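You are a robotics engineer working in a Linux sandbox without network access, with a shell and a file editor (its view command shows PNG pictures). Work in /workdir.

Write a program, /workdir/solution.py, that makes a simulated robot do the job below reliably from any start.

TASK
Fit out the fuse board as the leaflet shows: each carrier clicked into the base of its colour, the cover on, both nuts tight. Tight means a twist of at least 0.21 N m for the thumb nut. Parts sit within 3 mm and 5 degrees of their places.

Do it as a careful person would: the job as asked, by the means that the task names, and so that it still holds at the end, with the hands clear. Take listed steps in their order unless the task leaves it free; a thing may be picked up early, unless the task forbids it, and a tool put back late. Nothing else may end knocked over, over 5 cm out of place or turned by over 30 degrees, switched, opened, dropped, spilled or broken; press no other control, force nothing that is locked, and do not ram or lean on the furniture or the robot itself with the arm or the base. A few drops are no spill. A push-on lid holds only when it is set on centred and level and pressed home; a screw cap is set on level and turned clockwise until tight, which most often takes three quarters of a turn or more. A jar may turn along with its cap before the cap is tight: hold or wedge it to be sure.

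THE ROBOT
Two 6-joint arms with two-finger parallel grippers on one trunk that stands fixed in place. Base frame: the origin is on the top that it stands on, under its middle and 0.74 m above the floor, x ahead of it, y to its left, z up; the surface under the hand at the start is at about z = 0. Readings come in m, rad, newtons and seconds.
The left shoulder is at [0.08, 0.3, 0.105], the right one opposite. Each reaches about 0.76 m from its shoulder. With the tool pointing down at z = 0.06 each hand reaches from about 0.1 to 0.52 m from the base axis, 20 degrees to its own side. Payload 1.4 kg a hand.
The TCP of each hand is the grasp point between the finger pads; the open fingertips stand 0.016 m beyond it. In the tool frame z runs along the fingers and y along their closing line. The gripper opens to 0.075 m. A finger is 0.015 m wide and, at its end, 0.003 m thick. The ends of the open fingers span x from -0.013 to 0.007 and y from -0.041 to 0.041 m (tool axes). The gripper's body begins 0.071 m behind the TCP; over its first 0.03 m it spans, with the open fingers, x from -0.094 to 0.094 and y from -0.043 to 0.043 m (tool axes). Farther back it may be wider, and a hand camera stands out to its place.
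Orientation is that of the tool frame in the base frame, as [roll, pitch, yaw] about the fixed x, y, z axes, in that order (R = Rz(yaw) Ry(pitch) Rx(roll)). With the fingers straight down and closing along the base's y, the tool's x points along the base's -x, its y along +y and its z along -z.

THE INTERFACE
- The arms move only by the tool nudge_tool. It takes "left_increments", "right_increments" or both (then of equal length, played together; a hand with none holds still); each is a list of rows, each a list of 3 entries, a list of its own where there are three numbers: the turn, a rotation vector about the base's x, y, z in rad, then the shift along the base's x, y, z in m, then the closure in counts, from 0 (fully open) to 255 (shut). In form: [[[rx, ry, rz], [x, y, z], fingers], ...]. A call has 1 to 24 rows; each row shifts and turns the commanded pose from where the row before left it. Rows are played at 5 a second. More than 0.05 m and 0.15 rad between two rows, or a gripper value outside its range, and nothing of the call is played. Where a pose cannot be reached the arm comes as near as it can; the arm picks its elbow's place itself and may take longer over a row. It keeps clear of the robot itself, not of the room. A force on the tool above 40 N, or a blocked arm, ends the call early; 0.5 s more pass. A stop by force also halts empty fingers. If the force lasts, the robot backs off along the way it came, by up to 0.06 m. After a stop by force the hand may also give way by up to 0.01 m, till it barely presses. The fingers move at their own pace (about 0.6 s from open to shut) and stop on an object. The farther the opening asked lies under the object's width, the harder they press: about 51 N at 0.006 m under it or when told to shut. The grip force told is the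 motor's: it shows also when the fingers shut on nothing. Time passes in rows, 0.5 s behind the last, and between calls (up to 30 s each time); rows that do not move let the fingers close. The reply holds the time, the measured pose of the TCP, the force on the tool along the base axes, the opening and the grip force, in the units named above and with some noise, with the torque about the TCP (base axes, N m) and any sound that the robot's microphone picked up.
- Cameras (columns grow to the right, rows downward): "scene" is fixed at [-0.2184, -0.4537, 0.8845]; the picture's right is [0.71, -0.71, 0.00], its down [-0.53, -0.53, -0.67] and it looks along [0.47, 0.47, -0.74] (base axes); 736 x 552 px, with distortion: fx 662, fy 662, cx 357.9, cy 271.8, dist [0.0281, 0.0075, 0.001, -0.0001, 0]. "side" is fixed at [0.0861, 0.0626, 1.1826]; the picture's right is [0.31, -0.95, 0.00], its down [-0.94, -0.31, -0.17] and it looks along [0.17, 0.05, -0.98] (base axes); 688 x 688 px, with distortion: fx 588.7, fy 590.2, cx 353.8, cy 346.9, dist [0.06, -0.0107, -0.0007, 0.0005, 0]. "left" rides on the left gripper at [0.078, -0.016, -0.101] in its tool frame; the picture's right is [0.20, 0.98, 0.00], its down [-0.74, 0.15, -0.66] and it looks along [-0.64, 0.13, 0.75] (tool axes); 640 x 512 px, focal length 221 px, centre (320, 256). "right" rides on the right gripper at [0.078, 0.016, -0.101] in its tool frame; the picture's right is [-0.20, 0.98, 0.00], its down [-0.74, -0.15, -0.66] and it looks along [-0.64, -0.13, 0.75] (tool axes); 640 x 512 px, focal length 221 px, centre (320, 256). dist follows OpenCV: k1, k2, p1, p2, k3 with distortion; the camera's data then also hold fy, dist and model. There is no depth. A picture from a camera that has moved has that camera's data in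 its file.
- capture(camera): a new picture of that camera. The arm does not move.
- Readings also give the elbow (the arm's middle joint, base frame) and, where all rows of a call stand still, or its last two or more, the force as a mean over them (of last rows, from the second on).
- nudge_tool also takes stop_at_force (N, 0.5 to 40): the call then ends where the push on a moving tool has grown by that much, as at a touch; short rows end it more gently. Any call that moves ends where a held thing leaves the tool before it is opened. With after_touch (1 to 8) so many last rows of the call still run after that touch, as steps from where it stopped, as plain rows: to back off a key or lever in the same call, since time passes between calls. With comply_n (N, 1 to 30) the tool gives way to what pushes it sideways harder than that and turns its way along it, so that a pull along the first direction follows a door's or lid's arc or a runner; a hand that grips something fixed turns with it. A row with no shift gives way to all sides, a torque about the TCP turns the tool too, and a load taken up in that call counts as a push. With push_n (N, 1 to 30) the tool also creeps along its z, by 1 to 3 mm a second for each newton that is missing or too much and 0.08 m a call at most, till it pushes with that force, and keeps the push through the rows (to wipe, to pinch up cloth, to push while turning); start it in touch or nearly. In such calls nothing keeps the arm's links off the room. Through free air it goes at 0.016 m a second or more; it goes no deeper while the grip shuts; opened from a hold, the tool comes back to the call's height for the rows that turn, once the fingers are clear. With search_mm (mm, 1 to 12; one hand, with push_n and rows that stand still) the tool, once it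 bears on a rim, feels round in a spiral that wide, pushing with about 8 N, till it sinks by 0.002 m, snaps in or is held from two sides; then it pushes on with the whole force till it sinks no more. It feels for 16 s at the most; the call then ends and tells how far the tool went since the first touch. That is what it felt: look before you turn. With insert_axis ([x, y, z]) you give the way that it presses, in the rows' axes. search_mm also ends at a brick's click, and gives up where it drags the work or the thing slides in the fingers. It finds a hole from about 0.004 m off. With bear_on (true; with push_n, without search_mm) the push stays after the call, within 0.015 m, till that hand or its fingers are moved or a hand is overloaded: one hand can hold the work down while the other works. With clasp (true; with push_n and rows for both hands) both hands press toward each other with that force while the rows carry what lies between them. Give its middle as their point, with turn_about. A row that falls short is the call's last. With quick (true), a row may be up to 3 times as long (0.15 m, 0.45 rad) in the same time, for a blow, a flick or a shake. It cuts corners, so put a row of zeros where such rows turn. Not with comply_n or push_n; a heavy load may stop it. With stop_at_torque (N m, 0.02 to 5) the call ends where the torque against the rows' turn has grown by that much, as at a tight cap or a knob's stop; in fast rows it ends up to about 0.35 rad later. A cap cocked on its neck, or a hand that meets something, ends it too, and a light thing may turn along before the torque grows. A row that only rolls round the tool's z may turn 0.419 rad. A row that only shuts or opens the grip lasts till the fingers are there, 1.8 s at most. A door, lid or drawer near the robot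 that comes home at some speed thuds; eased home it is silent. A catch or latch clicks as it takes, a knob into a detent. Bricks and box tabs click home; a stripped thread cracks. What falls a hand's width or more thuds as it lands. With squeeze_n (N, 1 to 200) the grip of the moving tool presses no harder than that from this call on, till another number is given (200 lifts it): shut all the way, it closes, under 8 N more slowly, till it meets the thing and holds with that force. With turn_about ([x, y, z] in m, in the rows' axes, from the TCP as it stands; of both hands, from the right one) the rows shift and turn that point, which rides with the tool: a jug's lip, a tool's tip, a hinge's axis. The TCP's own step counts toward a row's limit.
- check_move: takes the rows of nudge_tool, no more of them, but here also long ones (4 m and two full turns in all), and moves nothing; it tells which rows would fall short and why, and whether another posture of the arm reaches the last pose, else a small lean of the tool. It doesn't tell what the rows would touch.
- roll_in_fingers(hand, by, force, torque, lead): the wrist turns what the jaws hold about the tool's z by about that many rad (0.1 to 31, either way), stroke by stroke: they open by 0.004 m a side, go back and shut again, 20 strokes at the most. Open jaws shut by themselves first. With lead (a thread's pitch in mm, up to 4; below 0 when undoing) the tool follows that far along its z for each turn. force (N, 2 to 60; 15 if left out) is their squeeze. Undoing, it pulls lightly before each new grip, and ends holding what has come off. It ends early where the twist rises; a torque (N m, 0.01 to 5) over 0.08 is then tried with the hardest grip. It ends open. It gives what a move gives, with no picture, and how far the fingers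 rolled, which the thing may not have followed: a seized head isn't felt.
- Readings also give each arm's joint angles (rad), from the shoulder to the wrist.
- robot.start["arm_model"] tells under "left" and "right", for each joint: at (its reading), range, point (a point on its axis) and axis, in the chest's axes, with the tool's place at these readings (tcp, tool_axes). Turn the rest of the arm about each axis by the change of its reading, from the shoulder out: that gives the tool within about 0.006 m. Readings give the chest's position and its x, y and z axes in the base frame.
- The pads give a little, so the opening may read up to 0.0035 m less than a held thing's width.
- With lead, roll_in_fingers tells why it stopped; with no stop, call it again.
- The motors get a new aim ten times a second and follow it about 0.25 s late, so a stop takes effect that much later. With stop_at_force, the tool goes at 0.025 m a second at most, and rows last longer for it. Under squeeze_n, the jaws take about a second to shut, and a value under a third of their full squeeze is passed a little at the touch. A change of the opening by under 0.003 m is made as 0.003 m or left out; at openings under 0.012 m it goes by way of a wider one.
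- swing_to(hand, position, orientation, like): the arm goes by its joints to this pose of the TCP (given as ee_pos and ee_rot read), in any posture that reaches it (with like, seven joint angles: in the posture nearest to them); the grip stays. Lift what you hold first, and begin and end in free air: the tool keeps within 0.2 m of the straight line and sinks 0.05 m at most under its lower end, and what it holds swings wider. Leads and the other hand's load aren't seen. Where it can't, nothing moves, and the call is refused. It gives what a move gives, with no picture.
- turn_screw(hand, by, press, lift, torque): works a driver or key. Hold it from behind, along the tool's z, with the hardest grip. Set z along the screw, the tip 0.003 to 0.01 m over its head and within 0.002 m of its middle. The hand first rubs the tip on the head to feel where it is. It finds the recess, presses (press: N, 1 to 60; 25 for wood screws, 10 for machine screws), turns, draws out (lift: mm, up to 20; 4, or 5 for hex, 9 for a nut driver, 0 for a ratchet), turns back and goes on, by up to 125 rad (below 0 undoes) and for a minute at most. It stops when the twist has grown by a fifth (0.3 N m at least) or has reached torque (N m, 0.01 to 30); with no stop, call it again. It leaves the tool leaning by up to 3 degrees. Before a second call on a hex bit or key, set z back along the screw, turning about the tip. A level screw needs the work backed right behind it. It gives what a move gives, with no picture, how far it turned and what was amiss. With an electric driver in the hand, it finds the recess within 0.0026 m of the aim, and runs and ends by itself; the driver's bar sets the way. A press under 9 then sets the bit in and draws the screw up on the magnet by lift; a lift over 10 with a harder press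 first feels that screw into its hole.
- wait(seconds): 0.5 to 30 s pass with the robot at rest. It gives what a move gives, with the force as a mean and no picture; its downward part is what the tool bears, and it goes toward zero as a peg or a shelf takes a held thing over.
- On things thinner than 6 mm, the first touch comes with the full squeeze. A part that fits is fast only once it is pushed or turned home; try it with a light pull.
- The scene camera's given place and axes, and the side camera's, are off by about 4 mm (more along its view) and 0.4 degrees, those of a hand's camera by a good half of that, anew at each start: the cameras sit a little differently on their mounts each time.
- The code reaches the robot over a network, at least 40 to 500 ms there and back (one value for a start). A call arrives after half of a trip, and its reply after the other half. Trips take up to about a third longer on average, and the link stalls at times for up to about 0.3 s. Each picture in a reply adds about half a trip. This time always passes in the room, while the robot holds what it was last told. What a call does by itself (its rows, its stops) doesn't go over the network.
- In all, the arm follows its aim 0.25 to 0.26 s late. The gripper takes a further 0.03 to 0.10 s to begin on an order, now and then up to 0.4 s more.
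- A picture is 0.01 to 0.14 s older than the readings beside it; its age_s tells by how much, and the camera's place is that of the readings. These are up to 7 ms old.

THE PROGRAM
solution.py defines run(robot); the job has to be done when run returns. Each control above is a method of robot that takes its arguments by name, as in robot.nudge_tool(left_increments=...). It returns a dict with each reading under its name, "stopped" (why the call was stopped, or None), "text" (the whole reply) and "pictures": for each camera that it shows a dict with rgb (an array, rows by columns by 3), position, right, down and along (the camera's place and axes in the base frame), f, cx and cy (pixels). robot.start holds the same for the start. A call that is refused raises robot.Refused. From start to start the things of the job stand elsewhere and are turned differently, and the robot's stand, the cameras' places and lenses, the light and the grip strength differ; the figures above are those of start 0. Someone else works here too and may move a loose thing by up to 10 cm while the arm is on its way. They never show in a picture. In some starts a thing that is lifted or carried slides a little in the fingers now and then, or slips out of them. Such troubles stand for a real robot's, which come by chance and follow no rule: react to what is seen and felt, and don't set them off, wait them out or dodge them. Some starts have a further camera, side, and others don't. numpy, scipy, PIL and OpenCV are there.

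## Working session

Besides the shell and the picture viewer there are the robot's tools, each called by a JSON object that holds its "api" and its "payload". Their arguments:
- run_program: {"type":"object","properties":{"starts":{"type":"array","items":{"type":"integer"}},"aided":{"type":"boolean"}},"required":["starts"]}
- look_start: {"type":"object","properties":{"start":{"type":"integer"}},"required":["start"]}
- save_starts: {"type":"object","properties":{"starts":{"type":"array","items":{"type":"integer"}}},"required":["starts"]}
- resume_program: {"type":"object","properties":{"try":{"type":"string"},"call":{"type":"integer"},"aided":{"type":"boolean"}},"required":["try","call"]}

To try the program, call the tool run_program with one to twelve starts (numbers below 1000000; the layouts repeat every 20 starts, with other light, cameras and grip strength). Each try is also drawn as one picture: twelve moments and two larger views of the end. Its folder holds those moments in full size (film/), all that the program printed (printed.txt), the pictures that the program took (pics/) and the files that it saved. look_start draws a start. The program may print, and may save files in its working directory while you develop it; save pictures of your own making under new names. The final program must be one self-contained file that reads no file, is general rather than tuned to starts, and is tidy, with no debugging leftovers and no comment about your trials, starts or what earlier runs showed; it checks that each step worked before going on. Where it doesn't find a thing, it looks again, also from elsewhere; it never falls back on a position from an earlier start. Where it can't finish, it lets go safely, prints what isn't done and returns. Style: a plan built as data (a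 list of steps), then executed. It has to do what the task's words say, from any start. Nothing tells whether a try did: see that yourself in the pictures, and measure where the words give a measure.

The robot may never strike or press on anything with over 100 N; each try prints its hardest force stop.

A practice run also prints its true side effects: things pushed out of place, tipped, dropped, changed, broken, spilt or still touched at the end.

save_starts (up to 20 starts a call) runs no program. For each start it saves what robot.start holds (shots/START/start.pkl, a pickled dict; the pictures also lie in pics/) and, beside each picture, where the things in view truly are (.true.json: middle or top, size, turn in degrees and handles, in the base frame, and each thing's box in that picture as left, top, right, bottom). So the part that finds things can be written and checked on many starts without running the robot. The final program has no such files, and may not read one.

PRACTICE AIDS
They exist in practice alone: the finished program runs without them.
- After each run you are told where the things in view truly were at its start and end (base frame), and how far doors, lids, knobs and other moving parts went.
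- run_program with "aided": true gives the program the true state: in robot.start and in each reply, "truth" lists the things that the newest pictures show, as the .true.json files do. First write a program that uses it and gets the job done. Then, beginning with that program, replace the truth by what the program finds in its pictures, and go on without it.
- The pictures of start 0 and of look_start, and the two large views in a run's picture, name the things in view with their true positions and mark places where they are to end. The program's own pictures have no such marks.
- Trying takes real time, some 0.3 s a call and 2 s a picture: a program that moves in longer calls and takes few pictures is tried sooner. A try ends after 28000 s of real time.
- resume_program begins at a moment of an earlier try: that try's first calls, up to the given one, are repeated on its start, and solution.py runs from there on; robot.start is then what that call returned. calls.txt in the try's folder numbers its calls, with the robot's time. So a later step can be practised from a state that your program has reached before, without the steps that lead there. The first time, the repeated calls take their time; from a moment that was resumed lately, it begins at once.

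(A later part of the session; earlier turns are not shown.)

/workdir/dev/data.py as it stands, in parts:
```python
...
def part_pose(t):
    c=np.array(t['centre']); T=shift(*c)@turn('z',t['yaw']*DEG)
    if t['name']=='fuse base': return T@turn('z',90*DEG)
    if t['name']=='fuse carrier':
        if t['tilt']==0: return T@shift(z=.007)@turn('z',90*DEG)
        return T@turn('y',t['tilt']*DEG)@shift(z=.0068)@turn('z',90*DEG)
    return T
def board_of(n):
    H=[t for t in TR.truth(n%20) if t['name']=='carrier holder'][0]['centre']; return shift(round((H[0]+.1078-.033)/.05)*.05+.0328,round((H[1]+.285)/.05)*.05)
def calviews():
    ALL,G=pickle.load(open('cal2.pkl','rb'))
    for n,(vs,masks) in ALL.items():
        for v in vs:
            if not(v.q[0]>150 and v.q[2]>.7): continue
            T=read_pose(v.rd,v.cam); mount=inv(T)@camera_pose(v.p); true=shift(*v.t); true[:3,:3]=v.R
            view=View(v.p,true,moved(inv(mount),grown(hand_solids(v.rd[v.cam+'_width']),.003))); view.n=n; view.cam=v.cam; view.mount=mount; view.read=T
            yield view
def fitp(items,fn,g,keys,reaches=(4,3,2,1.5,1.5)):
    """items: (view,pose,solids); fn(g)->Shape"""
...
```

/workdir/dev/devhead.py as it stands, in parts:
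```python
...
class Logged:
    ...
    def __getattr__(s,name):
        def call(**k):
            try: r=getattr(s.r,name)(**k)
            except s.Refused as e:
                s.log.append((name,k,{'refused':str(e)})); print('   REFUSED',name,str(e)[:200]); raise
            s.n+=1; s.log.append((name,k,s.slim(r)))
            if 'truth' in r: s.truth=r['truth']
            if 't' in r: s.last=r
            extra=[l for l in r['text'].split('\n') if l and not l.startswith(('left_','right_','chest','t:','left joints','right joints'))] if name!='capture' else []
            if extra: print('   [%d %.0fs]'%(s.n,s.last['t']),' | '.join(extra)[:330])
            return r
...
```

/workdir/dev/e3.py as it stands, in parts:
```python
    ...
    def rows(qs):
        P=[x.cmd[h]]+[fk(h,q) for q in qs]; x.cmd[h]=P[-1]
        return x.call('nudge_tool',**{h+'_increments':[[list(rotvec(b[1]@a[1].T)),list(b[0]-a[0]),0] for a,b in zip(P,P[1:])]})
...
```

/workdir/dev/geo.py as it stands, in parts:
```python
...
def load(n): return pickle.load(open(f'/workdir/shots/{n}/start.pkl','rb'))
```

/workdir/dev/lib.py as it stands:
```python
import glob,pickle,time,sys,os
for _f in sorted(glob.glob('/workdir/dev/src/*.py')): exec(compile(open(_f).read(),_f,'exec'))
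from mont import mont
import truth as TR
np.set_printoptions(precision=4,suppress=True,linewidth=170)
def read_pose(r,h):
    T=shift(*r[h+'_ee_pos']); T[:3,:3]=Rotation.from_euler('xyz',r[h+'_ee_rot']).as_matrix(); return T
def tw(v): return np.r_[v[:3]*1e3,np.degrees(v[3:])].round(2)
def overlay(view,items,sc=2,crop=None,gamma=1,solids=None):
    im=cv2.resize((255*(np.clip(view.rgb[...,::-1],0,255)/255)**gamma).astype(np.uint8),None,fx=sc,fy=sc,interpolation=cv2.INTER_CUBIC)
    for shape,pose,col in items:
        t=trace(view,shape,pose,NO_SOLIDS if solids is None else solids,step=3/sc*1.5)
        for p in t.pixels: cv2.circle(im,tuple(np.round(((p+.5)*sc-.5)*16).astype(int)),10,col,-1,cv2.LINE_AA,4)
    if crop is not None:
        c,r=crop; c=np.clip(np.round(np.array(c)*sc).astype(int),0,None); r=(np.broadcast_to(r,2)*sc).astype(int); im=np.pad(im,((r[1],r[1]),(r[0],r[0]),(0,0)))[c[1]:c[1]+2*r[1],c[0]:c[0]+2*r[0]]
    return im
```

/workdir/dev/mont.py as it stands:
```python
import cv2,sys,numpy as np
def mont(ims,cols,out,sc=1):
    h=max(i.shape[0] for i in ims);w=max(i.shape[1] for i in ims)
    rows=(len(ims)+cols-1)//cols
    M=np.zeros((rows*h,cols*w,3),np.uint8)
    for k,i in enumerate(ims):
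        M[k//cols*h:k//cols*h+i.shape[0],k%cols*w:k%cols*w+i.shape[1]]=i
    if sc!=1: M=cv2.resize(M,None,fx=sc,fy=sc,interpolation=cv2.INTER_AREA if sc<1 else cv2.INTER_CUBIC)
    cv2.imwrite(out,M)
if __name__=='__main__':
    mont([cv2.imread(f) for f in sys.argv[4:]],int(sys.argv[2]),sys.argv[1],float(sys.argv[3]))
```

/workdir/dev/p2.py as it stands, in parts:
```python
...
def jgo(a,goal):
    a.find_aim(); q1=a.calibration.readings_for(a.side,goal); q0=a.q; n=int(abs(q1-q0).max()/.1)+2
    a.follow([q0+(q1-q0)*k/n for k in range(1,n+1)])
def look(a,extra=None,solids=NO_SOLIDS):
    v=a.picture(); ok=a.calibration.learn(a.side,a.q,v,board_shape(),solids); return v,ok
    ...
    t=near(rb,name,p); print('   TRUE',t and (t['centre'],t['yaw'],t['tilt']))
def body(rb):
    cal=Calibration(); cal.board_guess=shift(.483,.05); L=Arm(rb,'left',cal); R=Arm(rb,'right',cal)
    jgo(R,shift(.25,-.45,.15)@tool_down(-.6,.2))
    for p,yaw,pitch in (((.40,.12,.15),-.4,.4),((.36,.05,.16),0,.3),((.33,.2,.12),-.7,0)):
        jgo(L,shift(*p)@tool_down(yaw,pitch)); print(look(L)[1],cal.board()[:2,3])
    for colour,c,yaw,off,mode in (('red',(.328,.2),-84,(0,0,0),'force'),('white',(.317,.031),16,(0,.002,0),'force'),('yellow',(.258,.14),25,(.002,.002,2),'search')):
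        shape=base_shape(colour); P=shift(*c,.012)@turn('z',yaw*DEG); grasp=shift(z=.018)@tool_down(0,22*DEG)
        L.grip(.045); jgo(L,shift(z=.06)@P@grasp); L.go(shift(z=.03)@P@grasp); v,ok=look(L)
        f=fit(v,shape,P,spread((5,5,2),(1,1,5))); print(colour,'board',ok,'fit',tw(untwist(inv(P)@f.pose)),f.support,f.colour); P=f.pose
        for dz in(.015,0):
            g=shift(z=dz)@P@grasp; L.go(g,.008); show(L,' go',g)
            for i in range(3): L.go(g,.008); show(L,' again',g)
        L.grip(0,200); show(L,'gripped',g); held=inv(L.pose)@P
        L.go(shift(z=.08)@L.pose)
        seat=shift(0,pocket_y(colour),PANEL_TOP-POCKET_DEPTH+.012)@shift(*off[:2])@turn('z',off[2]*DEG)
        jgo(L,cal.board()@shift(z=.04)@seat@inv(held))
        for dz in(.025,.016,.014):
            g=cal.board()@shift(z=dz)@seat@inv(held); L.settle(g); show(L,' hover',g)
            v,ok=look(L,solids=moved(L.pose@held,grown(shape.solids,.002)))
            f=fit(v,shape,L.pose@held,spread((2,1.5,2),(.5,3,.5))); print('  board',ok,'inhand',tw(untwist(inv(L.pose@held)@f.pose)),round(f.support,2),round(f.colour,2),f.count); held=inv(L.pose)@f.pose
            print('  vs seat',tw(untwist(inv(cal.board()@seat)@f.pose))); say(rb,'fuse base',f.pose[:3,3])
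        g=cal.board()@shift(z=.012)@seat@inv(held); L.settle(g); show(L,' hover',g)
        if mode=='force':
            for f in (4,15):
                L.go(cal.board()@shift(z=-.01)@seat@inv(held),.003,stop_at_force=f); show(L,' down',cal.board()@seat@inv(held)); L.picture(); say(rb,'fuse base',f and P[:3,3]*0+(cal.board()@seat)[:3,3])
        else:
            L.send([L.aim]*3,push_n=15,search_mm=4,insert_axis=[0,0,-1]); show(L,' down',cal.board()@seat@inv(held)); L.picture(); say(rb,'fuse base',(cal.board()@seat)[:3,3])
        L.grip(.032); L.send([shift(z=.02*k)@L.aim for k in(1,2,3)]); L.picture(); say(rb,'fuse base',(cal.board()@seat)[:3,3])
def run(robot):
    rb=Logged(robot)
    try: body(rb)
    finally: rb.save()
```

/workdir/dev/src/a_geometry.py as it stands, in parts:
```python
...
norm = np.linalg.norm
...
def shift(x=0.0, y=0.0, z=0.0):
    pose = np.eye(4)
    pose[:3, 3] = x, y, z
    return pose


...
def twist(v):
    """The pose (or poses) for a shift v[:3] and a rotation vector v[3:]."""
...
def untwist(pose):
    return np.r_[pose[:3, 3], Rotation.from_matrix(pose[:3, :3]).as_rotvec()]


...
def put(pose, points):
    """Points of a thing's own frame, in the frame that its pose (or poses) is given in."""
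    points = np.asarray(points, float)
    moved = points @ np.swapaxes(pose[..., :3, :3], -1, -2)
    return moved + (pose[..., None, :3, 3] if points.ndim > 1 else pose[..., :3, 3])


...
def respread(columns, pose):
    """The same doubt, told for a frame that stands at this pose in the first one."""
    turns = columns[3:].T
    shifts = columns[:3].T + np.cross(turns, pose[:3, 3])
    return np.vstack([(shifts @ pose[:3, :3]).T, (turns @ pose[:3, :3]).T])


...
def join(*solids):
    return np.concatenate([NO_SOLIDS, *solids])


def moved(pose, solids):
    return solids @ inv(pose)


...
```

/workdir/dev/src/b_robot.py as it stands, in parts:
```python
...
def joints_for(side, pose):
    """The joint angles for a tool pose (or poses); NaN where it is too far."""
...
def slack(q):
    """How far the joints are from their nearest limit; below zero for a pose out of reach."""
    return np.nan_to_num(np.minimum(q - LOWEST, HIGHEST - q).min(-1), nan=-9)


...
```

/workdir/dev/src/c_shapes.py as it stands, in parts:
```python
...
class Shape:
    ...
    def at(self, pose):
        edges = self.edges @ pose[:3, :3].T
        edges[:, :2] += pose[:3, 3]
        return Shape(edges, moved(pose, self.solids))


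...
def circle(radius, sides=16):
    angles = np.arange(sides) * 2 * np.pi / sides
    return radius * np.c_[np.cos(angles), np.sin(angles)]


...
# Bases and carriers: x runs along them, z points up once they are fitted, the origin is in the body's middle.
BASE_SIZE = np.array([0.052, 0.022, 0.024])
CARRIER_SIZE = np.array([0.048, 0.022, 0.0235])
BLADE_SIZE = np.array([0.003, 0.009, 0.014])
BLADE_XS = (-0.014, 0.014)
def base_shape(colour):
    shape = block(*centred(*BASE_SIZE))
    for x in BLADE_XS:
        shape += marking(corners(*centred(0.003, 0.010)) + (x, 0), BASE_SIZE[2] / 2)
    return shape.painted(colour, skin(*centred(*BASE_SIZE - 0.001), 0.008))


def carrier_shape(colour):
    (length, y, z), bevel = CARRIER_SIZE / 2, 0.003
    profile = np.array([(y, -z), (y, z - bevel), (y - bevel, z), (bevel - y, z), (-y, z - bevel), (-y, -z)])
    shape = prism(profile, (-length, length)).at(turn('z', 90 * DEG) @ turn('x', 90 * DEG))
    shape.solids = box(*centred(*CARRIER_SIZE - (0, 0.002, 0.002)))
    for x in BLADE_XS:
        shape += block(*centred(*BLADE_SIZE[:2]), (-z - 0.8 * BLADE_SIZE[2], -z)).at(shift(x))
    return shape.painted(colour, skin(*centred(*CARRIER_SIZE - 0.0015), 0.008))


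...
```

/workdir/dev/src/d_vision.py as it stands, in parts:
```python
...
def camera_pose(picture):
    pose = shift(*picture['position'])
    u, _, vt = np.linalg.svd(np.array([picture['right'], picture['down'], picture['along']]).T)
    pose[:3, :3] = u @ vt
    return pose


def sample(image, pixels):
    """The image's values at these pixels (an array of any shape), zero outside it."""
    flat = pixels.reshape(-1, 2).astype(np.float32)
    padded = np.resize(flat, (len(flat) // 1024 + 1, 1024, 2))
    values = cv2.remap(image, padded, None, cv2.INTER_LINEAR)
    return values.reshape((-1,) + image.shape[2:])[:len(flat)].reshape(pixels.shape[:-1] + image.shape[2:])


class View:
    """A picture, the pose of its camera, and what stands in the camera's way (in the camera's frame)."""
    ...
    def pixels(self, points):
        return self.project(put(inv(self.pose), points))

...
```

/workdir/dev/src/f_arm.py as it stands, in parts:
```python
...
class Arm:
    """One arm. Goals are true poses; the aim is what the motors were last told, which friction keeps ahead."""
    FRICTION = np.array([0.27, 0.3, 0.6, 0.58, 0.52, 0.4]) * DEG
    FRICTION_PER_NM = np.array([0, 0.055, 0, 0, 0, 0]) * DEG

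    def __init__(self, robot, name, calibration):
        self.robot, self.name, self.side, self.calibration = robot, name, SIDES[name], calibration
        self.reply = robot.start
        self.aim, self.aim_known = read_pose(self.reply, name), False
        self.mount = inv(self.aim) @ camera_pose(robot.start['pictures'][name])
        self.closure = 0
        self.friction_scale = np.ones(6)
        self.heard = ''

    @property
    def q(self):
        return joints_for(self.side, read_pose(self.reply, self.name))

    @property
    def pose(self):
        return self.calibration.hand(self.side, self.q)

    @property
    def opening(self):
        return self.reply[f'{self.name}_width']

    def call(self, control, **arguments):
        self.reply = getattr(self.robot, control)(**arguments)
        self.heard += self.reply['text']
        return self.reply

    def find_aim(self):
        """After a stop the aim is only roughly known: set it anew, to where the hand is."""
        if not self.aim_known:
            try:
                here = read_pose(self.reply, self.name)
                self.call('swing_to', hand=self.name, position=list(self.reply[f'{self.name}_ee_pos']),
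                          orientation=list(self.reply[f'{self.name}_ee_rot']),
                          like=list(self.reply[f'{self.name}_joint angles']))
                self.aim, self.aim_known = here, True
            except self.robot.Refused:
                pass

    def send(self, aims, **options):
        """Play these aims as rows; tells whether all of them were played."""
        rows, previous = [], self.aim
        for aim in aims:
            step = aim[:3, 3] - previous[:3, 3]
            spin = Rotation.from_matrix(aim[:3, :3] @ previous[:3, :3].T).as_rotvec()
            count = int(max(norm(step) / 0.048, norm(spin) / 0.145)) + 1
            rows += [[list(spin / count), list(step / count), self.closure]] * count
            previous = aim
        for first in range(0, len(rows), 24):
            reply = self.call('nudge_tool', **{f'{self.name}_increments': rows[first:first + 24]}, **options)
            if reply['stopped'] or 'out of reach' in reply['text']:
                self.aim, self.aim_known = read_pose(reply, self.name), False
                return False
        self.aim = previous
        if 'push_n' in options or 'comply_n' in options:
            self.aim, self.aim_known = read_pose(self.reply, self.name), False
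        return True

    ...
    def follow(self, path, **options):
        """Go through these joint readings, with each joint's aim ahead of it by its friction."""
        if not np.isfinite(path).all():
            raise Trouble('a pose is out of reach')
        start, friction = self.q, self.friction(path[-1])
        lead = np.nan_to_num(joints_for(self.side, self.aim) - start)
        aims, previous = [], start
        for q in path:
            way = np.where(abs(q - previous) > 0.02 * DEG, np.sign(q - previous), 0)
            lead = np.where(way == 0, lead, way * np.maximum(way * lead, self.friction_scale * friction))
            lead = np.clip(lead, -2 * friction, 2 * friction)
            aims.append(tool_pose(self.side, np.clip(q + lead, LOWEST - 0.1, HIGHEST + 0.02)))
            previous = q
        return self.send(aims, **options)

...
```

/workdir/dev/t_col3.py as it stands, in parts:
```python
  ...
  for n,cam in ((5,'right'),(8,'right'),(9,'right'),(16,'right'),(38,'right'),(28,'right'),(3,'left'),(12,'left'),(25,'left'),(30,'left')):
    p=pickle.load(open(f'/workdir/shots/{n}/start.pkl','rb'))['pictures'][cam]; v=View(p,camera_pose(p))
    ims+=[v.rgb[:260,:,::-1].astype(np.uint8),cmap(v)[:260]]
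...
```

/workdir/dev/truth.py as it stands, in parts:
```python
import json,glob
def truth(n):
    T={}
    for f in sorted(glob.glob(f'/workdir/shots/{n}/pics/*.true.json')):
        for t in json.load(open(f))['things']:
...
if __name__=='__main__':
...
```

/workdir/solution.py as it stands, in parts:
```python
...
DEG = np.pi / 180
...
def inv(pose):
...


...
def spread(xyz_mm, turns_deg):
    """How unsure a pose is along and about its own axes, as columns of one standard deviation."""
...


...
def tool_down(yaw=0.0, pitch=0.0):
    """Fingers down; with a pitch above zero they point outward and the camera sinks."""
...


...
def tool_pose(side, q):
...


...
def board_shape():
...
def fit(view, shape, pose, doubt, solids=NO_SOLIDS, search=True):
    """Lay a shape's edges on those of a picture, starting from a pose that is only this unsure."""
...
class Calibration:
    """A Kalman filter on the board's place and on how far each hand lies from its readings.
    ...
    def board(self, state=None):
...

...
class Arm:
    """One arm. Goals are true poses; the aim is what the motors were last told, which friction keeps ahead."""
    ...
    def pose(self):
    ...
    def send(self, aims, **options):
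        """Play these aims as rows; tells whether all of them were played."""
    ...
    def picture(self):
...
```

```bash
cd /workdir/runs/007_start0; grep -v -E "^   \[[0-9]+ [0-9]+s\] stops so far[^|]*$" printed.txt | cut -c1-300 | head -75
```

```text
True [0.485  0.0531]
True [0.485 0.053]
True [0.4859 0.0534]
red board True fit [-0.14  2.57 -2.44  0.09 -0.61  0.07] 0.893946303623779 0.6098493496242625
 go t 17.9 err [ 0.8   0.75  0.08 -0.02  0.09  0.04] F [0.7, -0.1, 1.7] w 0.0451 0.1
 again t 18.6 err [-0.82 -0.45  1.1   0.19 -0.2   0.15] F [2.4, 0.6, -1.1] w 0.0451 0.1
 again t 19.4 err [ 2.43 -0.85 -0.41  0.08  0.48 -0.38] F [1.7, -1.4, -0.5] w 0.0451 0.0
 again t 20.2 err [-0.98  1.38 -0.05 -0.11 -0.02  0.25] F [-4.0, 0.5, -0.3] w 0.0451 0.0
 go t 21.2 err [ 1.76 -1.41 -0.54  0.36  0.13 -0.37] F [0.3, -1.3, 1.1] w 0.0451 0.1
 again t 22.0 err [ 0.14  0.5   0.12  0.06  0.14 -0.01] F [-0.2, 0.3, 1.6] w 0.0451 0.1
 again t 22.8 err [-0.08  0.45  0.63 -0.12 -0.14  0.09] F [1.6, -0.2, -0.3] w 0.0451 0.1
 again t 23.6 err [ 1.07 -0.65 -1.15  0.07  0.3  -0.38] F [1.7, 0.0, -2.5] w 0.0451 0.1
gripped t 24.5 err [ 0.61 -0.6  -1.18  0.04  0.25 -0.33] F [-0.7, -0.2, 0.0] w 0.0209 50.9
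 hover t 33.5 err [-0.25  2.22  0.78 -0.16  0.07  0.04] F [1.7, -0.8, -0.1] w 0.0209 51.0
  board True inhand [ 1.18 -0.35  0.81 -0.09 -0.11 -0.63] 0.89 0.83 100
  vs seat [ 0.82  1.59 26.81 -0.15  0.26 -0.8 ]
   TRUE ([0.481, 0.149, 0.072], -90.0, 1)
 hover t 37.3 err [ 0.86  2.21  1.34 -0.34  0.04 -0.11] F [3.6, -1.8, -0.2] w 0.0209 50.7
  board True inhand [ 0.19  0.01 -0.04  0.1  -0.16 -0.09] 0.89 0.84 100
  vs seat [-0.37  2.19 14.39  0.44 -0.12  0.19]
   TRUE ([0.48, 0.149, 0.06], -89.0, 0)
 hover t 40.7 err [-0.36 -1.26 -1.07  0.02 -0.26 -0.24] F [1.6, 0.1, -0.5] w 0.0209 51.2
  board True inhand [ 0.03 -0.04  0.   -0.01  0.05 -0.13] 0.9 0.83 100
  vs seat [ 0.33  0.62 15.18 -0.07 -0.17  0.24]
   TRUE ([0.48, 0.148, 0.06], -89.0, 0)
 hover t 44.2 err [-0.63  0.4   0.28 -0.13 -0.18 -0.25] F [2.6, -1.4, -0.7] w 0.0209 51.1
   [44 45s] stopped in row 1 (left hand): the force on the tool changed by as much as was asked; the commanded pose now lies on the row's line, as far along as the tool got
 down t 45.2 err [-3.14 -0.32 -9.38 -0.16 -0.06 -0.03] F [0.5, -0.3, -0.5] w 0.0209 51.2
   TRUE ([0.48, 0.147, 0.055], -89.0, 0)
 down t 47.6 err [-2.29  1.02 -7.27  0.33 -1.1  -0.08] F [0.5, -0.8, 10.8] w 0.0209 51.1
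   TRUE ([0.48, 0.147, 0.054], -89.0, 1)
   TRUE ([0.48, 0.147, 0.049], -90.0, 12)
white board True fit [ 4.28  1.84 -2.4   0.12 -0.85  0.06] 0.894372658229103 0.9630225694478174
 go t 56.5 err [ 0.62  0.72  1.79 -0.33  0.09  0.04] F [-1.1, -0.6, 1.1] w 0.0451 0.1
 again t 57.3 err [ 1.07 -2.32 -0.55  0.26  0.09  0.23] F [-0.7, 2.0, -1.6] w 0.0451 0.0
 again t 58.2 err [-1.5  -0.69  0.38  0.35 -0.19 -0.26] F [3.0, -2.6, 1.1] w 0.0451 0.1
 again t 59.0 err [ 1.25  0.55  0.2  -0.17 -0.02  0.14] F [-1.4, 2.9, -0.7] w 0.0451 0.0
 go t 59.9 err [ 0.36  1.1   2.02 -0.16  0.2  -0.14] F [0.3, 0.0, 1.3] w 0.0451 0.0
 again t 60.7 err [ 0.17 -0.48 -0.2  -0.05 -0.08  0.12] F [-1.3, 2.5, -1.0] w 0.0451 0.1
 again t 61.5 err [-0.43 -0.34  0.08  0.09  0.09 -0.1 ] F [1.3, -2.2, 0.9] w 0.0451 0.2
 again t 62.3 err [ 1.19  1.41  0.23 -0.22  0.03  0.13] F [2.2, -2.3, -0.5] w 0.0451 0.1
gripped t 63.3 err [ 1.29  1.84  0.28 -0.39 -0.09 -0.03] F [-0.1, -0.3, 0.2] w 0.0212 51.1
 hover t 70.5 err [-0.54 -0.43  0.34  0.1  -0.12  0.11] F [-3.4, 2.0, -1.1] w 0.0212 51.0
  board True inhand [-0.42  2.11  1.25 -0.25  0.1   0.14] 0.92 0.9 103
  vs seat [-0.11  1.97 27.48 -0.37  0.05  0.11]
   TRUE ([0.48, 0.112, 0.073], 90.0, 1)
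 hover t 72.5 err [ 0.09 -0.17  0.45  0.17  0.1  -0.13] F [-2.2, 0.9, -2.3] w 0.0212 50.8
  board True inhand [-0.19 -0.    0.11  0.01  0.12 -0.09] 0.91 0.9 103
  vs seat [-0.3   0.02 15.04 -0.15  0.23 -0.08]
   TRUE ([0.48, 0.11, 0.06], 90.0, 1)
 hover t 76.0 err [ 0.32 -1.55 -0.11 -0.07  0.1  -0.03] F [1.2, 0.0, 1.0] w 0.0212 51.5
  board True inhand [-0.05  0.03  0.03  0.13  0.02  0.01] 0.9 0.89 103
  vs seat [ 0.38 -0.09 14.8   0.17  0.02  0.18]
   TRUE ([0.481, 0.11, 0.06], 90.0, 1)
 hover t 79.4 err [ 1.25  0.23  0.38 -0.28  0.19 -0.1 ] F [2.5, -0.2, 0.0] w 0.0212 51.4
   [84 81s] stopped in row 1 (left hand): the force on the tool changed by as much as was asked; the commanded pose now lies on the row's line, as far along as the tool got
 down t 80.6 err [-2.42  0.8  -9.34 -0.28  0.31 -0.1 ] F [-1.7, 0.9, -1.3] w 0.0212 50.8
   TRUE ([0.479, 0.11, 0.054], 90.0, 1)
 down t 83.0 err [-2.58 -1.   -7.65  0.33 -0.78  0.  ] F [1.8, -0.8, 11.7] w 0.0212 50.5
   TRUE ([0.48, 0.11, 0.054], 90.0, 0)
   [88 84s] stops so far: 1, the hardest at 40 N | stopped in row 1 (left hand): the force on the tool passed its limit at 40 N (the readings are from after the stop); the commanded pose is now the measured one
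   TRUE ([0.48, 0.108, 0.049], 89.0, 12)
yellow board True fit [ 5.02  3.31 -2.71  0.98 -1.01 -0.15] 0.8181194831992643 0.9984126801978654
 go t 92.4 err [ 0.94  1.75  0.24 -0.31  0.33  0.3 ] F [-1.1, -0.3, 0.6] w 0.0451 0.1
 again t 93.2 err [ 0.03 -1.19 -0.77  0.15 -0.12 -0.31] F [-1.2, 1.1, -2.5] w 0.0451 0.1
 again t 94.0 err [-0.76 -1.51  0.34  0.34  0.05  0.06] F [-0.5, -1.4, 1.8] w 0.0451 0.1
 again t 94.7 err [ 0.62  2.15  0.24 -0.43  0.05 -0.02] F [1.6, -2.0, 0.8] w 0.0451 0.1
 go t 95.7 err [ 1.29  1.09  0.73 -0.32  0.43  0.38] F [1.3, -1.7, 1.7] w 0.0451 0.0
 again t 96.5 err [ 0.85  0.24  0.86  0.06  0.04 -0.13] F [0.9, -1.9, -1.8] w 0.0451 0.0
 again t 97.3 err [-0.99  0.43  0.35 -0.45  0.16  0.06] F [-3.0, 3.2, -1.1] w 0.0451 0.1
 again t 98.1 err [ 0.34 -0.64  0.83  0.18 -0.07  0.03] F [2.1, -1.4, 0.5] w 0.0451 0.0
gripped t 99.0 err [ 0.6  -0.37  0.63  0.23 -0.07 -0.13] F [2.4, -2.4, -0.6] w 0.0212 51.0
 hover t 106.8 err [-0.12  1.14  0.36 -0.15  0.04  0.14] F [-4.7, 2.8, -1.9] w 0.0212 51.1
  board True inhand [-1.46 -0.05  1.41 -0.57  0.32 -0.03] 0.88 0.98 105
  vs seat [-1.97  0.6  26.49 -0.43  0.26 -0.01]
```

```bash
cd /workdir/dev; cat > t_fr.py <<'EOF'
exec(open('lib.py').read())
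L=pickle.load(open('/workdir/runs/007_start0/log.pkl','rb')); h='left'; aim=None; q=None; rows=[]
for nm,k,r in L:
    if 't' not in r: continue
    qn=joints_for(1,read_pose(r,h))
    if nm=='swing_to' and k['hand']==h: aim=shift(*k['position']); aim[:3,:3]=Rotation.from_euler('xyz',k['orientation']).as_matrix()
    if nm=='nudge_tool' and h+'_increments' in k and aim is not None:
        a0=joints_for(1,aim)
        for w,d,c in k[h+'_increments']: aim[:3,:3]=Rotation.from_rotvec(w).as_matrix()@aim[:3,:3]; aim[:3,3]+=d
        if r['stopped']: aim=None
        else:
            a1=joints_for(1,aim)
            if len(k[h+'_increments'])<=2: rows.append(np.degrees([a0-q,a1-q,qn-q,a1-qn]))
    q=qn
R=np.array(rows); ims=[]
for j in range(6):
    im=np.full((330,330,3),255,np.uint8); f=lambda x,y:(int(165+x*100),int(165-y*150))
    for g in np.arange(-1.5,1.6,.5): cv2.line(im,f(g,-2),f(g,2),(220,)*3); cv2.line(im,f(-2,g),f(2,g),(220,)*3)
    for l0,l1,mv,l2 in R[:,:,j]: cv2.circle(im,f(l1,mv),2,(0,0,255) if l0*l1<0 else (255,0,0),-1)
    cv2.putText(im,'j%d move vs lead'%j,(5,15),0,.5,0); ims.append(im)
mont(ims,3,'c.png')
EOF
python t_fr.py
```

```text
(no output)
```

View /workdir/dev/c.png

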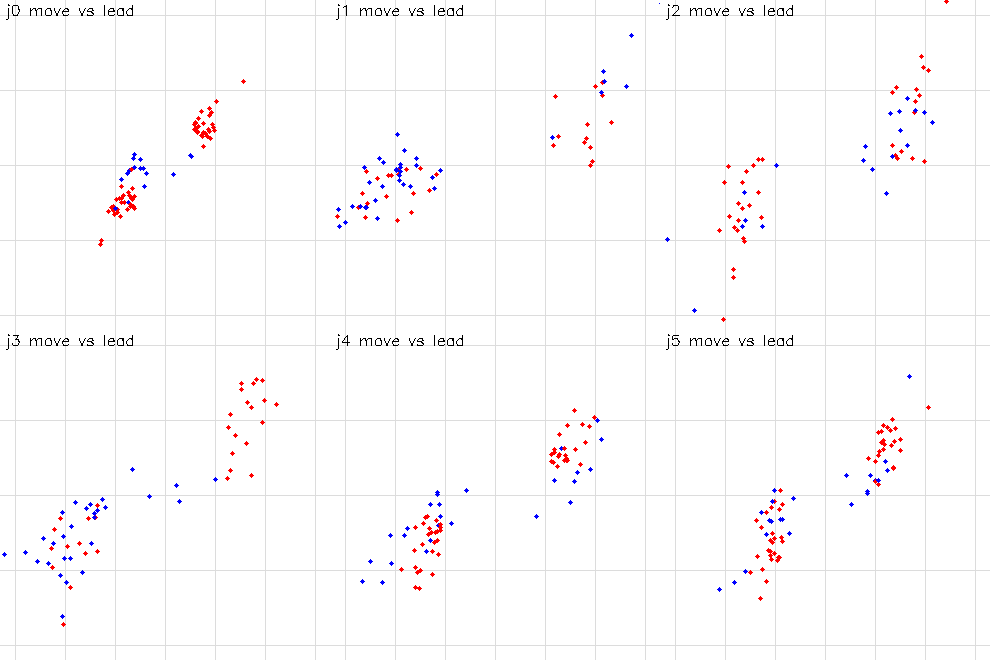

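```bash
cd /workdir/dev
sed -i "s/if l and not l.startswith(('left_'/if l and not l.startswith(('stops so far','left_'/" devhead.py
python - <<'EOF'
s=open('p2.py').read(); a=s.index('def body'); b=s.index('def run(')
open('phead.py','w').write(s[:a]+s[b:])
EOF
cat > p3.py <<'EOF'
def body(rb):
    cal=Calibration(); cal.board_guess=shift(.483,.05); L=Arm(rb,'left',cal); R=Arm(rb,'right',cal)
    for p,yaw,pitch in (((.40,.12,.15),-.4,.4),((.36,.05,.16),0,.3),((.48,.09,.09),0,.38)):
        jgo(L,shift(*p)@tool_down(yaw,pitch)); print(look(L)[1],cal.board()[:2,3])
    rng=np.random.default_rng(1); q0=joints_for(1,L.aim); d=np.zeros(6); out=[]
    for i in range(70):
        if i%4==0: way=rng.choice([-1,1],6); way=np.where(abs(d)>1*DEG,-np.sign(d),way)
        d=d+way*rng.uniform(.1,.7,6)*DEG
        L.send([tool_pose(1,q0+d)]); qa=L.q
        if i%5==0: L.call('wait',seconds=1.5)
        v=L.picture(); f=fit(v,board_shape(),cal.board(),spread(2,.5)); true=cal.board()@inv(f.pose)@v.pose@inv(L.mount)
        out.append((q0+d,qa,L.q,true,L.pose,f.support,L.reply['left_joint angles']))
    pickle.dump(out,open('steps.pkl','wb'))
EOF
cat src/*.py devhead.py phead.py p3.py > ../solution.py
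```

```text
(no output)
```

{"api": "run_program", "payload": {"starts": [0]}}

```text
start 0: the program ran to its end; ended at 112 s after 161 calls; force stops 0; side effects: none; picture: runs/008_start0/film.png
truly, at the start (base frame, m): fuse base middle [0.328, 0.2, 0.012], turned -174.0 degrees; fuse base middle [0.317, 0.031, 0.012], turned 106.0 degrees; fuse base middle [0.258, 0.14, 0.012], turned 115.0 degrees; fuse base middle [0.465, 0.286, 0.012], turned 13.0 degrees; fuse base middle [0.227, 0.194, 0.012], turned 94.0 degrees; fuse base middle [0.263, 0.279, 0.012], turned 80.0 degrees; fuse cover middle [0.346, 0.507, 0.032], turned 164.0 degrees; fuse carrier middle [0.189, -0.115, 0.011], turned 2.0 degrees; fuse carrier middle [0.313, -0.052, 0.011], turned -38.0 degrees; fuse carrier middle [0.225, -0.043, 0.011], turned 3.0 degrees; fuse carrier middle [0.184, 0.104, 0.011], turned 55.0 degrees; fuse carrier middle [0.354, -0.403, 0.011], turned 87.0 degrees; fuse carrier middle [0.139, -0.042, 0.011], turned -41.0 degrees; thumb nut middle [0.191, -0.318, 0.008], turned 20.0 degrees; thumb nut middle [0.121, -0.183, 0.008], turned 101.0 degrees; carrier holder middle [0.375, -0.235, 0.01], turned -90.0 degrees
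truly, at the end (base frame, m): fuse base middle [0.328, 0.2, 0.012], turned -174.0 degrees; fuse base middle [0.317, 0.031, 0.012], turned 106.0 degrees; fuse base middle [0.258, 0.14, 0.012], turned 115.0 degrees; fuse base middle [0.465, 0.286, 0.012], turned 13.0 degrees; fuse base middle [0.227, 0.194, 0.012], turned 94.0 degrees; fuse base middle [0.263, 0.279, 0.012], turned 80.0 degrees; fuse cover middle [0.346, 0.507, 0.032], turned 164.0 degrees; fuse carrier middle [0.189, -0.115, 0.011], turned 2.0 degrees; fuse carrier middle [0.313, -0.052, 0.011], turned -38.0 degrees; fuse carrier middle [0.225, -0.043, 0.011], turned 3.0 degrees; fuse carrier middle [0.184, 0.104, 0.011], turned 55.0 degrees; fuse carrier middle [0.354, -0.403, 0.011], turned 87.0 degrees; fuse carrier middle [0.139, -0.042, 0.011], turned -41.0 degrees; thumb nut middle [0.191, -0.318, 0.008], turned 20.0 degrees; thumb nut middle [0.121, -0.183, 0.008], turned 101.0 degrees; carrier holder middle [0.375, -0.235, 0.01], turned -90.0 degrees
True [0.4851 0.0531]
True [0.4852 0.053 ]
True [0.4833 0.0544]
```

```bash
cd /workdir/dev; cat > t_fr2.py <<'EOF'
exec(open('lib.py').read())
O=pickle.load(open(sorted(glob.glob('/workdir/runs/*_start0/steps.pkl'))[-1],'rb'))
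A=np.degrees([o[0] for o in O]); Qa=np.degrees([o[1] for o in O]); Q=np.degrees([o[2] for o in O]); T=np.degrees([joints_for(1,o[3])-joints_for(1,o[4]) for o in O])+Q
print('creep',(Q-Qa)[::5].round(2)); print('support',min(o[5] for o in O))
E=np.array([tw(untwist(inv(o[4])@o[3])) for o in O]); print('true-read sd',E.std(0))
ims=[]
for j in range(6):
    im=np.full((260,760,3),255,np.uint8); m=A[:,j].mean(); f=lambda i,y:(int(10+i*10.6),int(130-(y-m)*55))
    for X,c in((A,(0,0,0)),(Q,(255,0,0)),(T-(T-Q).mean(0),(0,0,255))): cv2.polylines(im,[np.array([f(i,y) for i,y in enumerate(X[:,j])])],False,c,1,cv2.LINE_AA)
    ims.append(im)
mont(ims,2,'c.png')
EOF
python t_fr2.py
```

```text
creep [[-0.    0.07 -0.13  0.1   0.03 -0.01]
 [-0.01 -0.13  0.23 -0.2  -0.05  0.01]
 [-0.02  0.04 -0.15  0.12 -0.01 -0.02]
 [ 0.03 -0.11  0.18 -0.12  0.11  0.03]
 [ 0.04  0.01 -0.02  0.    0.02  0.04]
 [ 0.    0.05 -0.01  0.02 -0.1  -0.  ]
 [-0.02 -0.02  0.02 -0.05 -0.03 -0.01]
 [ 0.06 -0.03  0.07 -0.03 -0.02 -0.05]
 [-0.01  0.04 -0.13  0.09 -0.   -0.01]
 [ 0.01  0.06 -0.02  0.06  0.08  0.05]
 [-0.09 -0.01 -0.02  0.06  0.07  0.12]
 [ 0.02  0.09 -0.09  0.35  0.06 -0.14]
 [ 0.   -0.01 -0.02 -0.01 -0.04 -0.05]
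 [-0.02  0.02  0.   -0.03 -0.01 -0.02]]
support 0.8087652197500872
true-read sd [0.5519 1.0906 0.4037 0.1504 0.0764 0.1486]
```

View /workdir/dev/c.png

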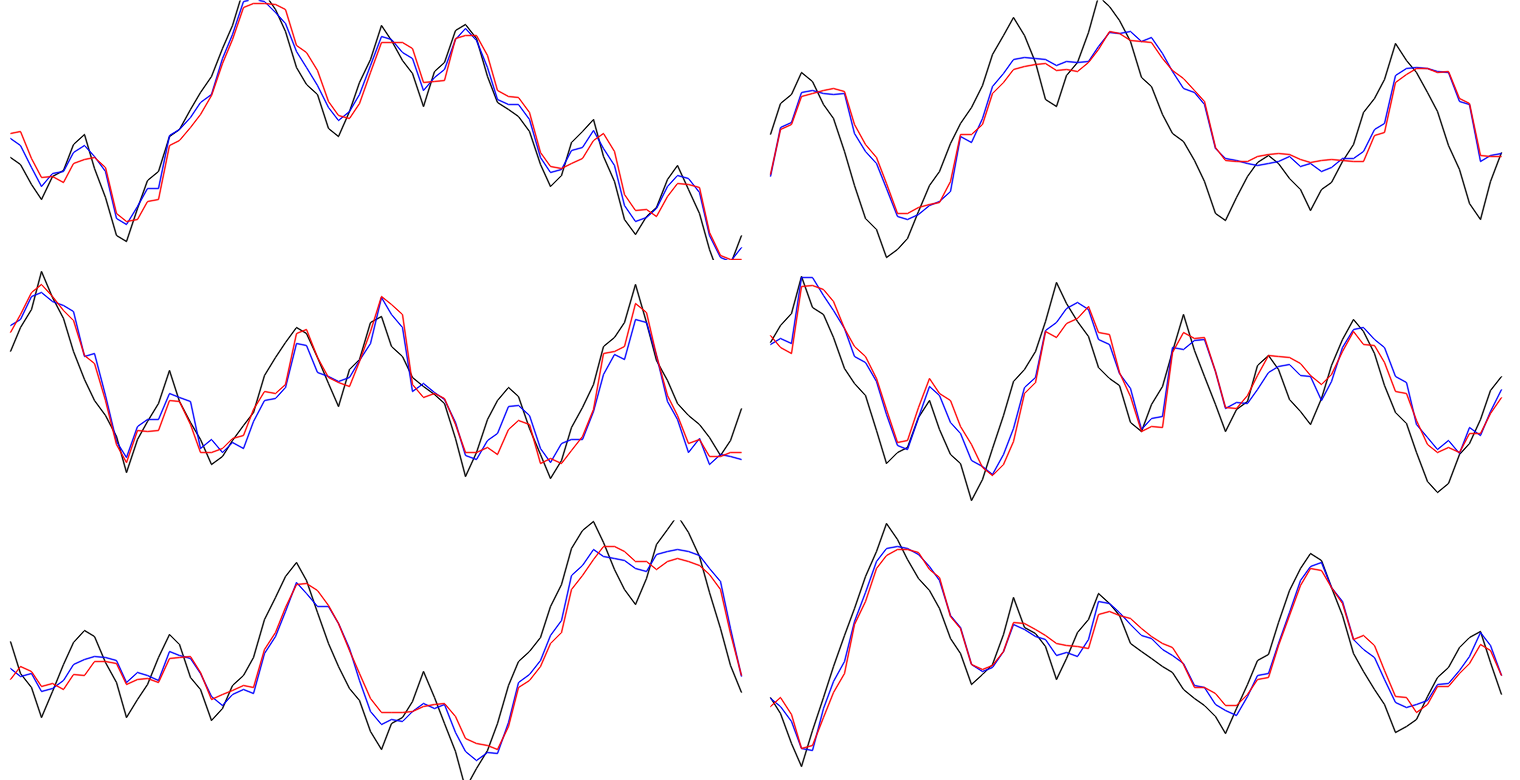

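```bash
cd /workdir/dev; cat >> t_fr2.py <<'EOF'
def play(x,b):
    y=[x[0]]
    for v in x[1:]: y.append(np.clip(y[-1],v-b,v+b))
    return np.array(y)
for j in range(6):
    r=[(np.std((T[:,j]-play(Q[:,j],b))[4:]),b) for b in np.arange(0,.3,.01)]; r2=[(np.std((T[:,j]-play(A[:,j],b))[4:]),b) for b in np.arange(0,1.3,.02)]
    b=min(r2)[1]; print(j,'read->true',np.round(r[0][0],3),np.round(min(r),3),'aim->true',np.round(min(r2),3),'mean',(Q[:,j]-play(A[:,j],b)).mean().round(2))
EOF
python t_fr2.py | tail -6
cat > t_geo3.py <<'EOF'
exec(open('data.py').read())
vs=list(calviews()); Bs={0:shift(.4830,.0499),4:shift(.4327,.05),16:shift(.5326,-.0499)}
def mk(kind,g):
    global BASE_SIZE,CARRIER_SIZE,BLADE_SIZE,BLADE_XS
    if kind=='fuse base':
        BASE_SIZE=np.array([g['l'],g['w'],g['h']]); BLADE_XS=(-g['bx'],g['bx']); return base_shape(None).at(shift(z=g['h']/2-.012))
    CARRIER_SIZE=np.array([g['l'],g['w'],g['h']]); BLADE_SIZE=np.array([g['bt'],g['bw'],g['bl']]); BLADE_XS=(-g['bx'],g['bx']); return carrier_shape(None).at(shift(y=-(g['w']/2-.011)))
G={'fuse base':dict(l=.052,w=.022,h=.024,bx=.014),'fuse carrier':dict(l=.048,w=.022,h=.0235,bx=.014,bt=.003,bw=.009,bl=.014)}
P={n:[[t['name'],part_pose(t)] for t in TR.truth(n) if t['name'] in G] for n in Bs}
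print(P[0][-1][1])
def joint(items,pose,cols):
    W=np.zeros((6,6));b=np.zeros(6)
    for f in items: W+=f.weight; b+=f.weight@untwist(inv(pose)@f.pose)+f.pull
    return pose@twist(cols@np.linalg.solve(cols.T@W@cols+np.eye(cols.shape[1]),cols.T@b))
for it in range(3):
    S={k:mk(k,g) for k,g in G.items()}; items={k:[] for k in G}
    for n in Bs:
        V_=[v for v in vs if v.n==n]; scene=board_shape().at(Bs[n])
        for k,p in P[n]: scene+=S[k].at(p)
        for v in V_:
            f=fit(v,scene,np.eye(4),respread(spread(1,.25),inv(v.pose)),search=False); v.pose=inv(f.pose)@v.pose
        for e in P[n]:
            k,p=e; others=join(moved(Bs[n],board_shape().solids),*[moved(q,S[kk].solids) for kk,q in P[n] if q is not p]); cols=respread(spread((1,1,0),(0,0,1)),inv(shift(*p[:3,3]))@p)[:,[0,1,5]]
            F=[(v,fit(v,S[k],p,spread(.4,.5),others,False)) for v in V_ if norm(v.pose[:3,3]-p[:3,3])<.3]; F=[(v,f) for v,f in F if f.count>30 and f.support>.5]
            e[1]=joint([f for v,f in F],p,cols); items[k]+=[(v,e[1],others) for v,f in F]
    for k in G: G[k],(E,res,w)=fitp(items[k],lambda g:mk(k,g),G[k],list(G[k]),(2,1.5))
for k in G:
    _,(E,res,w)=fitp(items[k],lambda g:mk(k,g),G[k],list(G[k]),(1.5,)); S=mk(k,G[k])
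    for e in range(len(S.edges)):
        m=E==e
        if m.sum()>400: print(e,(S.edges[e,:2]*1e3).round().astype(int).ravel(),m.sum(),'w %.2f med %.2f abs %.2f'%(w[m].mean(),np.median(res[m]),np.median(np.abs(res[m]))))
pickle.dump(([v.pose for v in vs],P),open('calposes.pkl','wb'))
EOF
python t_geo3.py
```

```text
0 read->true 0.159 [0.07 0.15] aim->true [0.093 0.36 ] mean 0.04
1 read->true 0.105 [0.088 0.09 ] aim->true [0.205 0.92 ] mean 0.22
2 read->true 0.182 [0.179 0.03 ] aim->true [0.306 0.24 ] mean -0.08
3 read->true 0.166 [0.159 0.04 ] aim->true [0.292 0.48 ] mean 0.14
4 read->true 0.151 [0.121 0.1  ] aim->true [0.14 0.62] mean -0.01
5 read->true 0.119 [0.088 0.08 ] aim->true [0.135 0.42 ] mean 0.02
[[ 0.6561 -0.      0.7547  0.1441]
 [ 0.7547  0.     -0.6561 -0.0465]
 [-0.      1.      0.      0.011 ]
 [ 0.      0.      0.      1.    ]]
{'l': 51.61, 'w': 21.73, 'h': 23.9, 'bx': 13.99} med res 0.21 n 18575
{'l': 48.08, 'w': 22.09, 'h': 23.62, 'bx': 14.0, 'bt': 2.49, 'bw': 9.78, 'bl': 15.67} med res 0.25 n 18555
{'l': 51.59, 'w': 21.71, 'h': 23.87, 'bx': 13.98} med res 0.19 n 18570
{'l': 48.08, 'w': 22.06, 'h': 23.71, 'bx': 14.0, 'bt': 2.47, 'bw': 9.77, 'bl': 16.08} med res 0.23 n 18819
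{'l': 51.59, 'w': 21.71, 'h': 23.84, 'bx': 13.98} med res 0.18 n 18564
{'l': 48.08, 'w': 22.03, 'h': 23.73, 'bx': 14.0, 'bt': 2.47, 'bw': 9.77, 'bl': 16.14} med res 0.21 n 18773
{'l': 51.59, 'w': 21.71, 'h': 23.84, 'bx': 13.98} med res 0.18 n 18571
0 [ 26 -11 -12  26  11 -12] 439 w 0.96 med -0.21 abs 0.33
1 [ 26 -11  12  26  11  12] 1309 w 1.00 med 0.04 abs 0.14
2 [ 26 -11 -12  26 -11  12] 483 w 0.96 med 0.03 abs 0.16
3 [ 26  11 -12 -26  11 -12] 1369 w 0.96 med -0.13 abs 0.20
4 [ 26  11  12 -26  11  12] 3471 w 1.00 med 0.06 abs 0.14
5 [ 26  11 -12  26  11  12] 459 w 0.98 med -0.06 abs 0.20
6 [-26  11 -12 -26 -11 -12] 444 w 0.98 med -0.13 abs 0.20
7 [-26  11  12 -26 -11  12] 1355 w 1.00 med 0.09 abs 0.18
8 [-26  11 -12 -26  11  12] 523 w 0.96 med 0.03 abs 0.22
9 [-26 -11 -12  26 -11 -12] 1462 w 0.98 med -0.10 abs 0.19
10 [-26 -11  12  26 -11  12] 3500 w 1.00 med 0.06 abs 0.14
11 [-26 -11 -12 -26 -11  12] 449 w 0.98 med 0.01 abs 0.24
12 [-12  -5  12 -12   5  12] 575 w 1.00 med 0.13 abs 0.26
14 [-15   5  12 -15  -5  12] 571 w 1.00 med 0.07 abs 0.33
16 [15 -5 12 15  5 12] 565 w 0.99 med 0.10 abs 0.29
18 [12  5 12 12 -5 12] 566 w 1.00 med 0.07 abs 0.32
{'l': 48.08, 'w': 22.04, 'h': 23.73, 'bx': 14.0, 'bt': 2.47, 'bw': 9.77, 'bl': 16.14} med res 0.21 n 18778
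0 [-24  11 -12 -24  11   9] 1098 w 1.00 med 0.03 abs 0.09
1 [ 24  11 -12  24  11   9] 1001 w 1.00 med -0.01 abs 0.10
2 [-24  11 -12  24  11 -12] 2550 w 0.99 med 0.04 abs 0.44
5 [-24  11   9  24  11   9] 2611 w 0.81 med -0.01 abs 0.16
8 [-24   8  12  24   8  12] 2515 w 0.98 med -0.00 abs 0.17
11 [-24  -8  12  24  -8  12] 1329 w 0.98 med -0.03 abs 0.24
17 [-24 -11 -12  24 -11 -12] 597 w 0.91 med 0.13 abs 0.33
23 [-13   5 -25 -13   5 -12] 608 w 0.93 med 0.01 abs 0.11
26 [-15   5 -25 -15   5 -12] 604 w 0.93 med 0.01 abs 0.12
35 [ 15   5 -25  15   5 -12] 571 w 0.90 med -0.00 abs 0.13
38 [ 13   5 -25  13   5 -12] 578 w 0.95 med 0.01 abs 0.11
```

```bash
cd /workdir/dev; python - <<'EOF'
p='src/c_shapes.py'; s=open(p).read()
s=s.replace('[0.052, 0.022, 0.024]','[0.0516, 0.0217, 0.0239]').replace('[0.048, 0.022, 0.0235]','[0.048, 0.022, 0.0237]').replace('[0.003, 0.009, 0.014]','[0.0025, 0.0098, 0.013]').replace('-z - 0.8 * BLADE_SIZE[2]','-z - BLADE_SIZE[2]')
open(p,'w').write(s)
p='src/f_arm.py'; s=open(p).read()
s=s.replace('''    FRICTION = np.array([0.27, 0.3, 0.6, 0.58, 0.52, 0.4]) * DEG
''','''    BACKLASH = np.array([0.14, 0, 0, 0, 0.08, 0.06]) * DEG
    FRICTION = np.array([0.35, 0.3, 0.4, 0.48, 0.55, 0.4]) * DEG
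''').replace('''    @property
    def q(self):
        return joints_for(self.side, read_pose(self.reply, self.name))

''','').replace('''        self.closure = 0
        self.friction_scale = np.ones(6)
''','''        self.q = joints_for(self.side, self.aim)
        self.closure = 0
''').replace('''        self.heard += self.reply['text']
''','''        self.heard += self.reply['text']
        motors = joints_for(self.side, read_pose(self.reply, self.name))
        self.q = np.clip(self.q, motors - self.BACKLASH, motors + self.BACKLASH)
''').replace('self.friction_scale * friction','friction')
open(p,'w').write(s)
EOF
python - <<'EOF'
exec(open('/workdir/dev/lib.py').read())
for z in (.12,.16,.2,.24,.28):
    print(z,' '.join('r%.2f:%s'%(r,[p for p in range(-40,60,5) if slack(joints_for(1,shift(.06+r,.3,z)@tool_down(0,p*DEG)))>.06][:1]) for r in (.08,.12,.16,.2,.25,.3,.35,.4,.45,.5)))
EOF
python - <<'EOF'
exec(open('/workdir/dev/data.py').read())
ims=[]
for n in range(40):
    st=pickle.load(open(f'/workdir/shots/{n}/start.pkl','rb'))
    if 'side' not in st['pictures'] or len(ims)>=8 or n%20 in (0,1,4,5,9,11,18,2): continue
    p=st['pictures']['side']; v=View(p,camera_pose(p)); B=board_of(n)
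    X,Y=np.meshgrid(np.arange(.32,-.6,-.003),np.arange(.85,-.85,-.003),indexing='ij'); P=put(B,np.stack([X,Y,X*0],-1).reshape(-1,3))
    im=sample(v.rgb,v.pixels(P)).reshape(X.shape+(3,))[...,::-1].astype(np.uint8).copy()
    f=lambda x,y:(int((.85-y)/.003),int((.32-x)/.003))
    for a,b in(((.05,.275),(.25,.605)),((.05,-.275),(.25,-.605)),((.085,-.21),(.28,.23))): cv2.rectangle(im,f(*a),f(*b),(0,255,0))
    cv2.putText(im,str(n),(5,25),0,.8,(0,255,255),2); ims.append(im)
mont(ims[:6],3,'/workdir/dev/c.png')
for n in range(20): print(n,board_of(n)[:2,3].round(3),end='; ')
EOF
```

```text
0.12 r0.08:[0] r0.12:[-10] r0.16:[-10] r0.20:[-10] r0.25:[-10] r0.30:[-5] r0.35:[0] r0.40:[5] r0.45:[10] r0.50:[20]
0.16 r0.08:[25] r0.12:[10] r0.16:[5] r0.20:[0] r0.25:[0] r0.30:[5] r0.35:[5] r0.40:[10] r0.45:[20] r0.50:[25]
0.2 r0.08:[40] r0.12:[25] r0.16:[15] r0.20:[15] r0.25:[10] r0.30:[10] r0.35:[15] r0.40:[20] r0.45:[25] r0.50:[30]
0.24 r0.08:[] r0.12:[35] r0.16:[30] r0.20:[25] r0.25:[20] r0.30:[20] r0.35:[25] r0.40:[25] r0.45:[30] r0.50:[40]
0.28 r0.08:[] r0.12:[45] r0.16:[40] r0.20:[35] r0.25:[30] r0.30:[30] r0.35:[30] r0.40:[35] r0.45:[40] r0.50:[45]
0 [0.483 0.05 ]; 1 [0.483 0.1  ]; 2 [ 0.433 -0.05 ]; 3 [ 0.483 -0.1  ]; 4 [0.433 0.05 ]; 5 [0.433 0.   ]; 6 [ 0.533 -0.05 ]; 7 [ 0.533 -0.05 ]; 8 [0.533 0.1  ]; 9 [0.533 0.05 ]; 10 [0.533 0.   ]; 11 [0.533 0.   ]; 12 [0.533 0.1  ]; 13 [ 0.533 -0.1  ]; 14 [0.533 0.05 ]; 15 [ 0.533 -0.25 ]; 16 [ 0.533 -0.05 ]; 17 [ 0.533 -0.15 ]; 18 [0.533 0.   ]; 19 [ 0.533 -0.15 ]; 
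```

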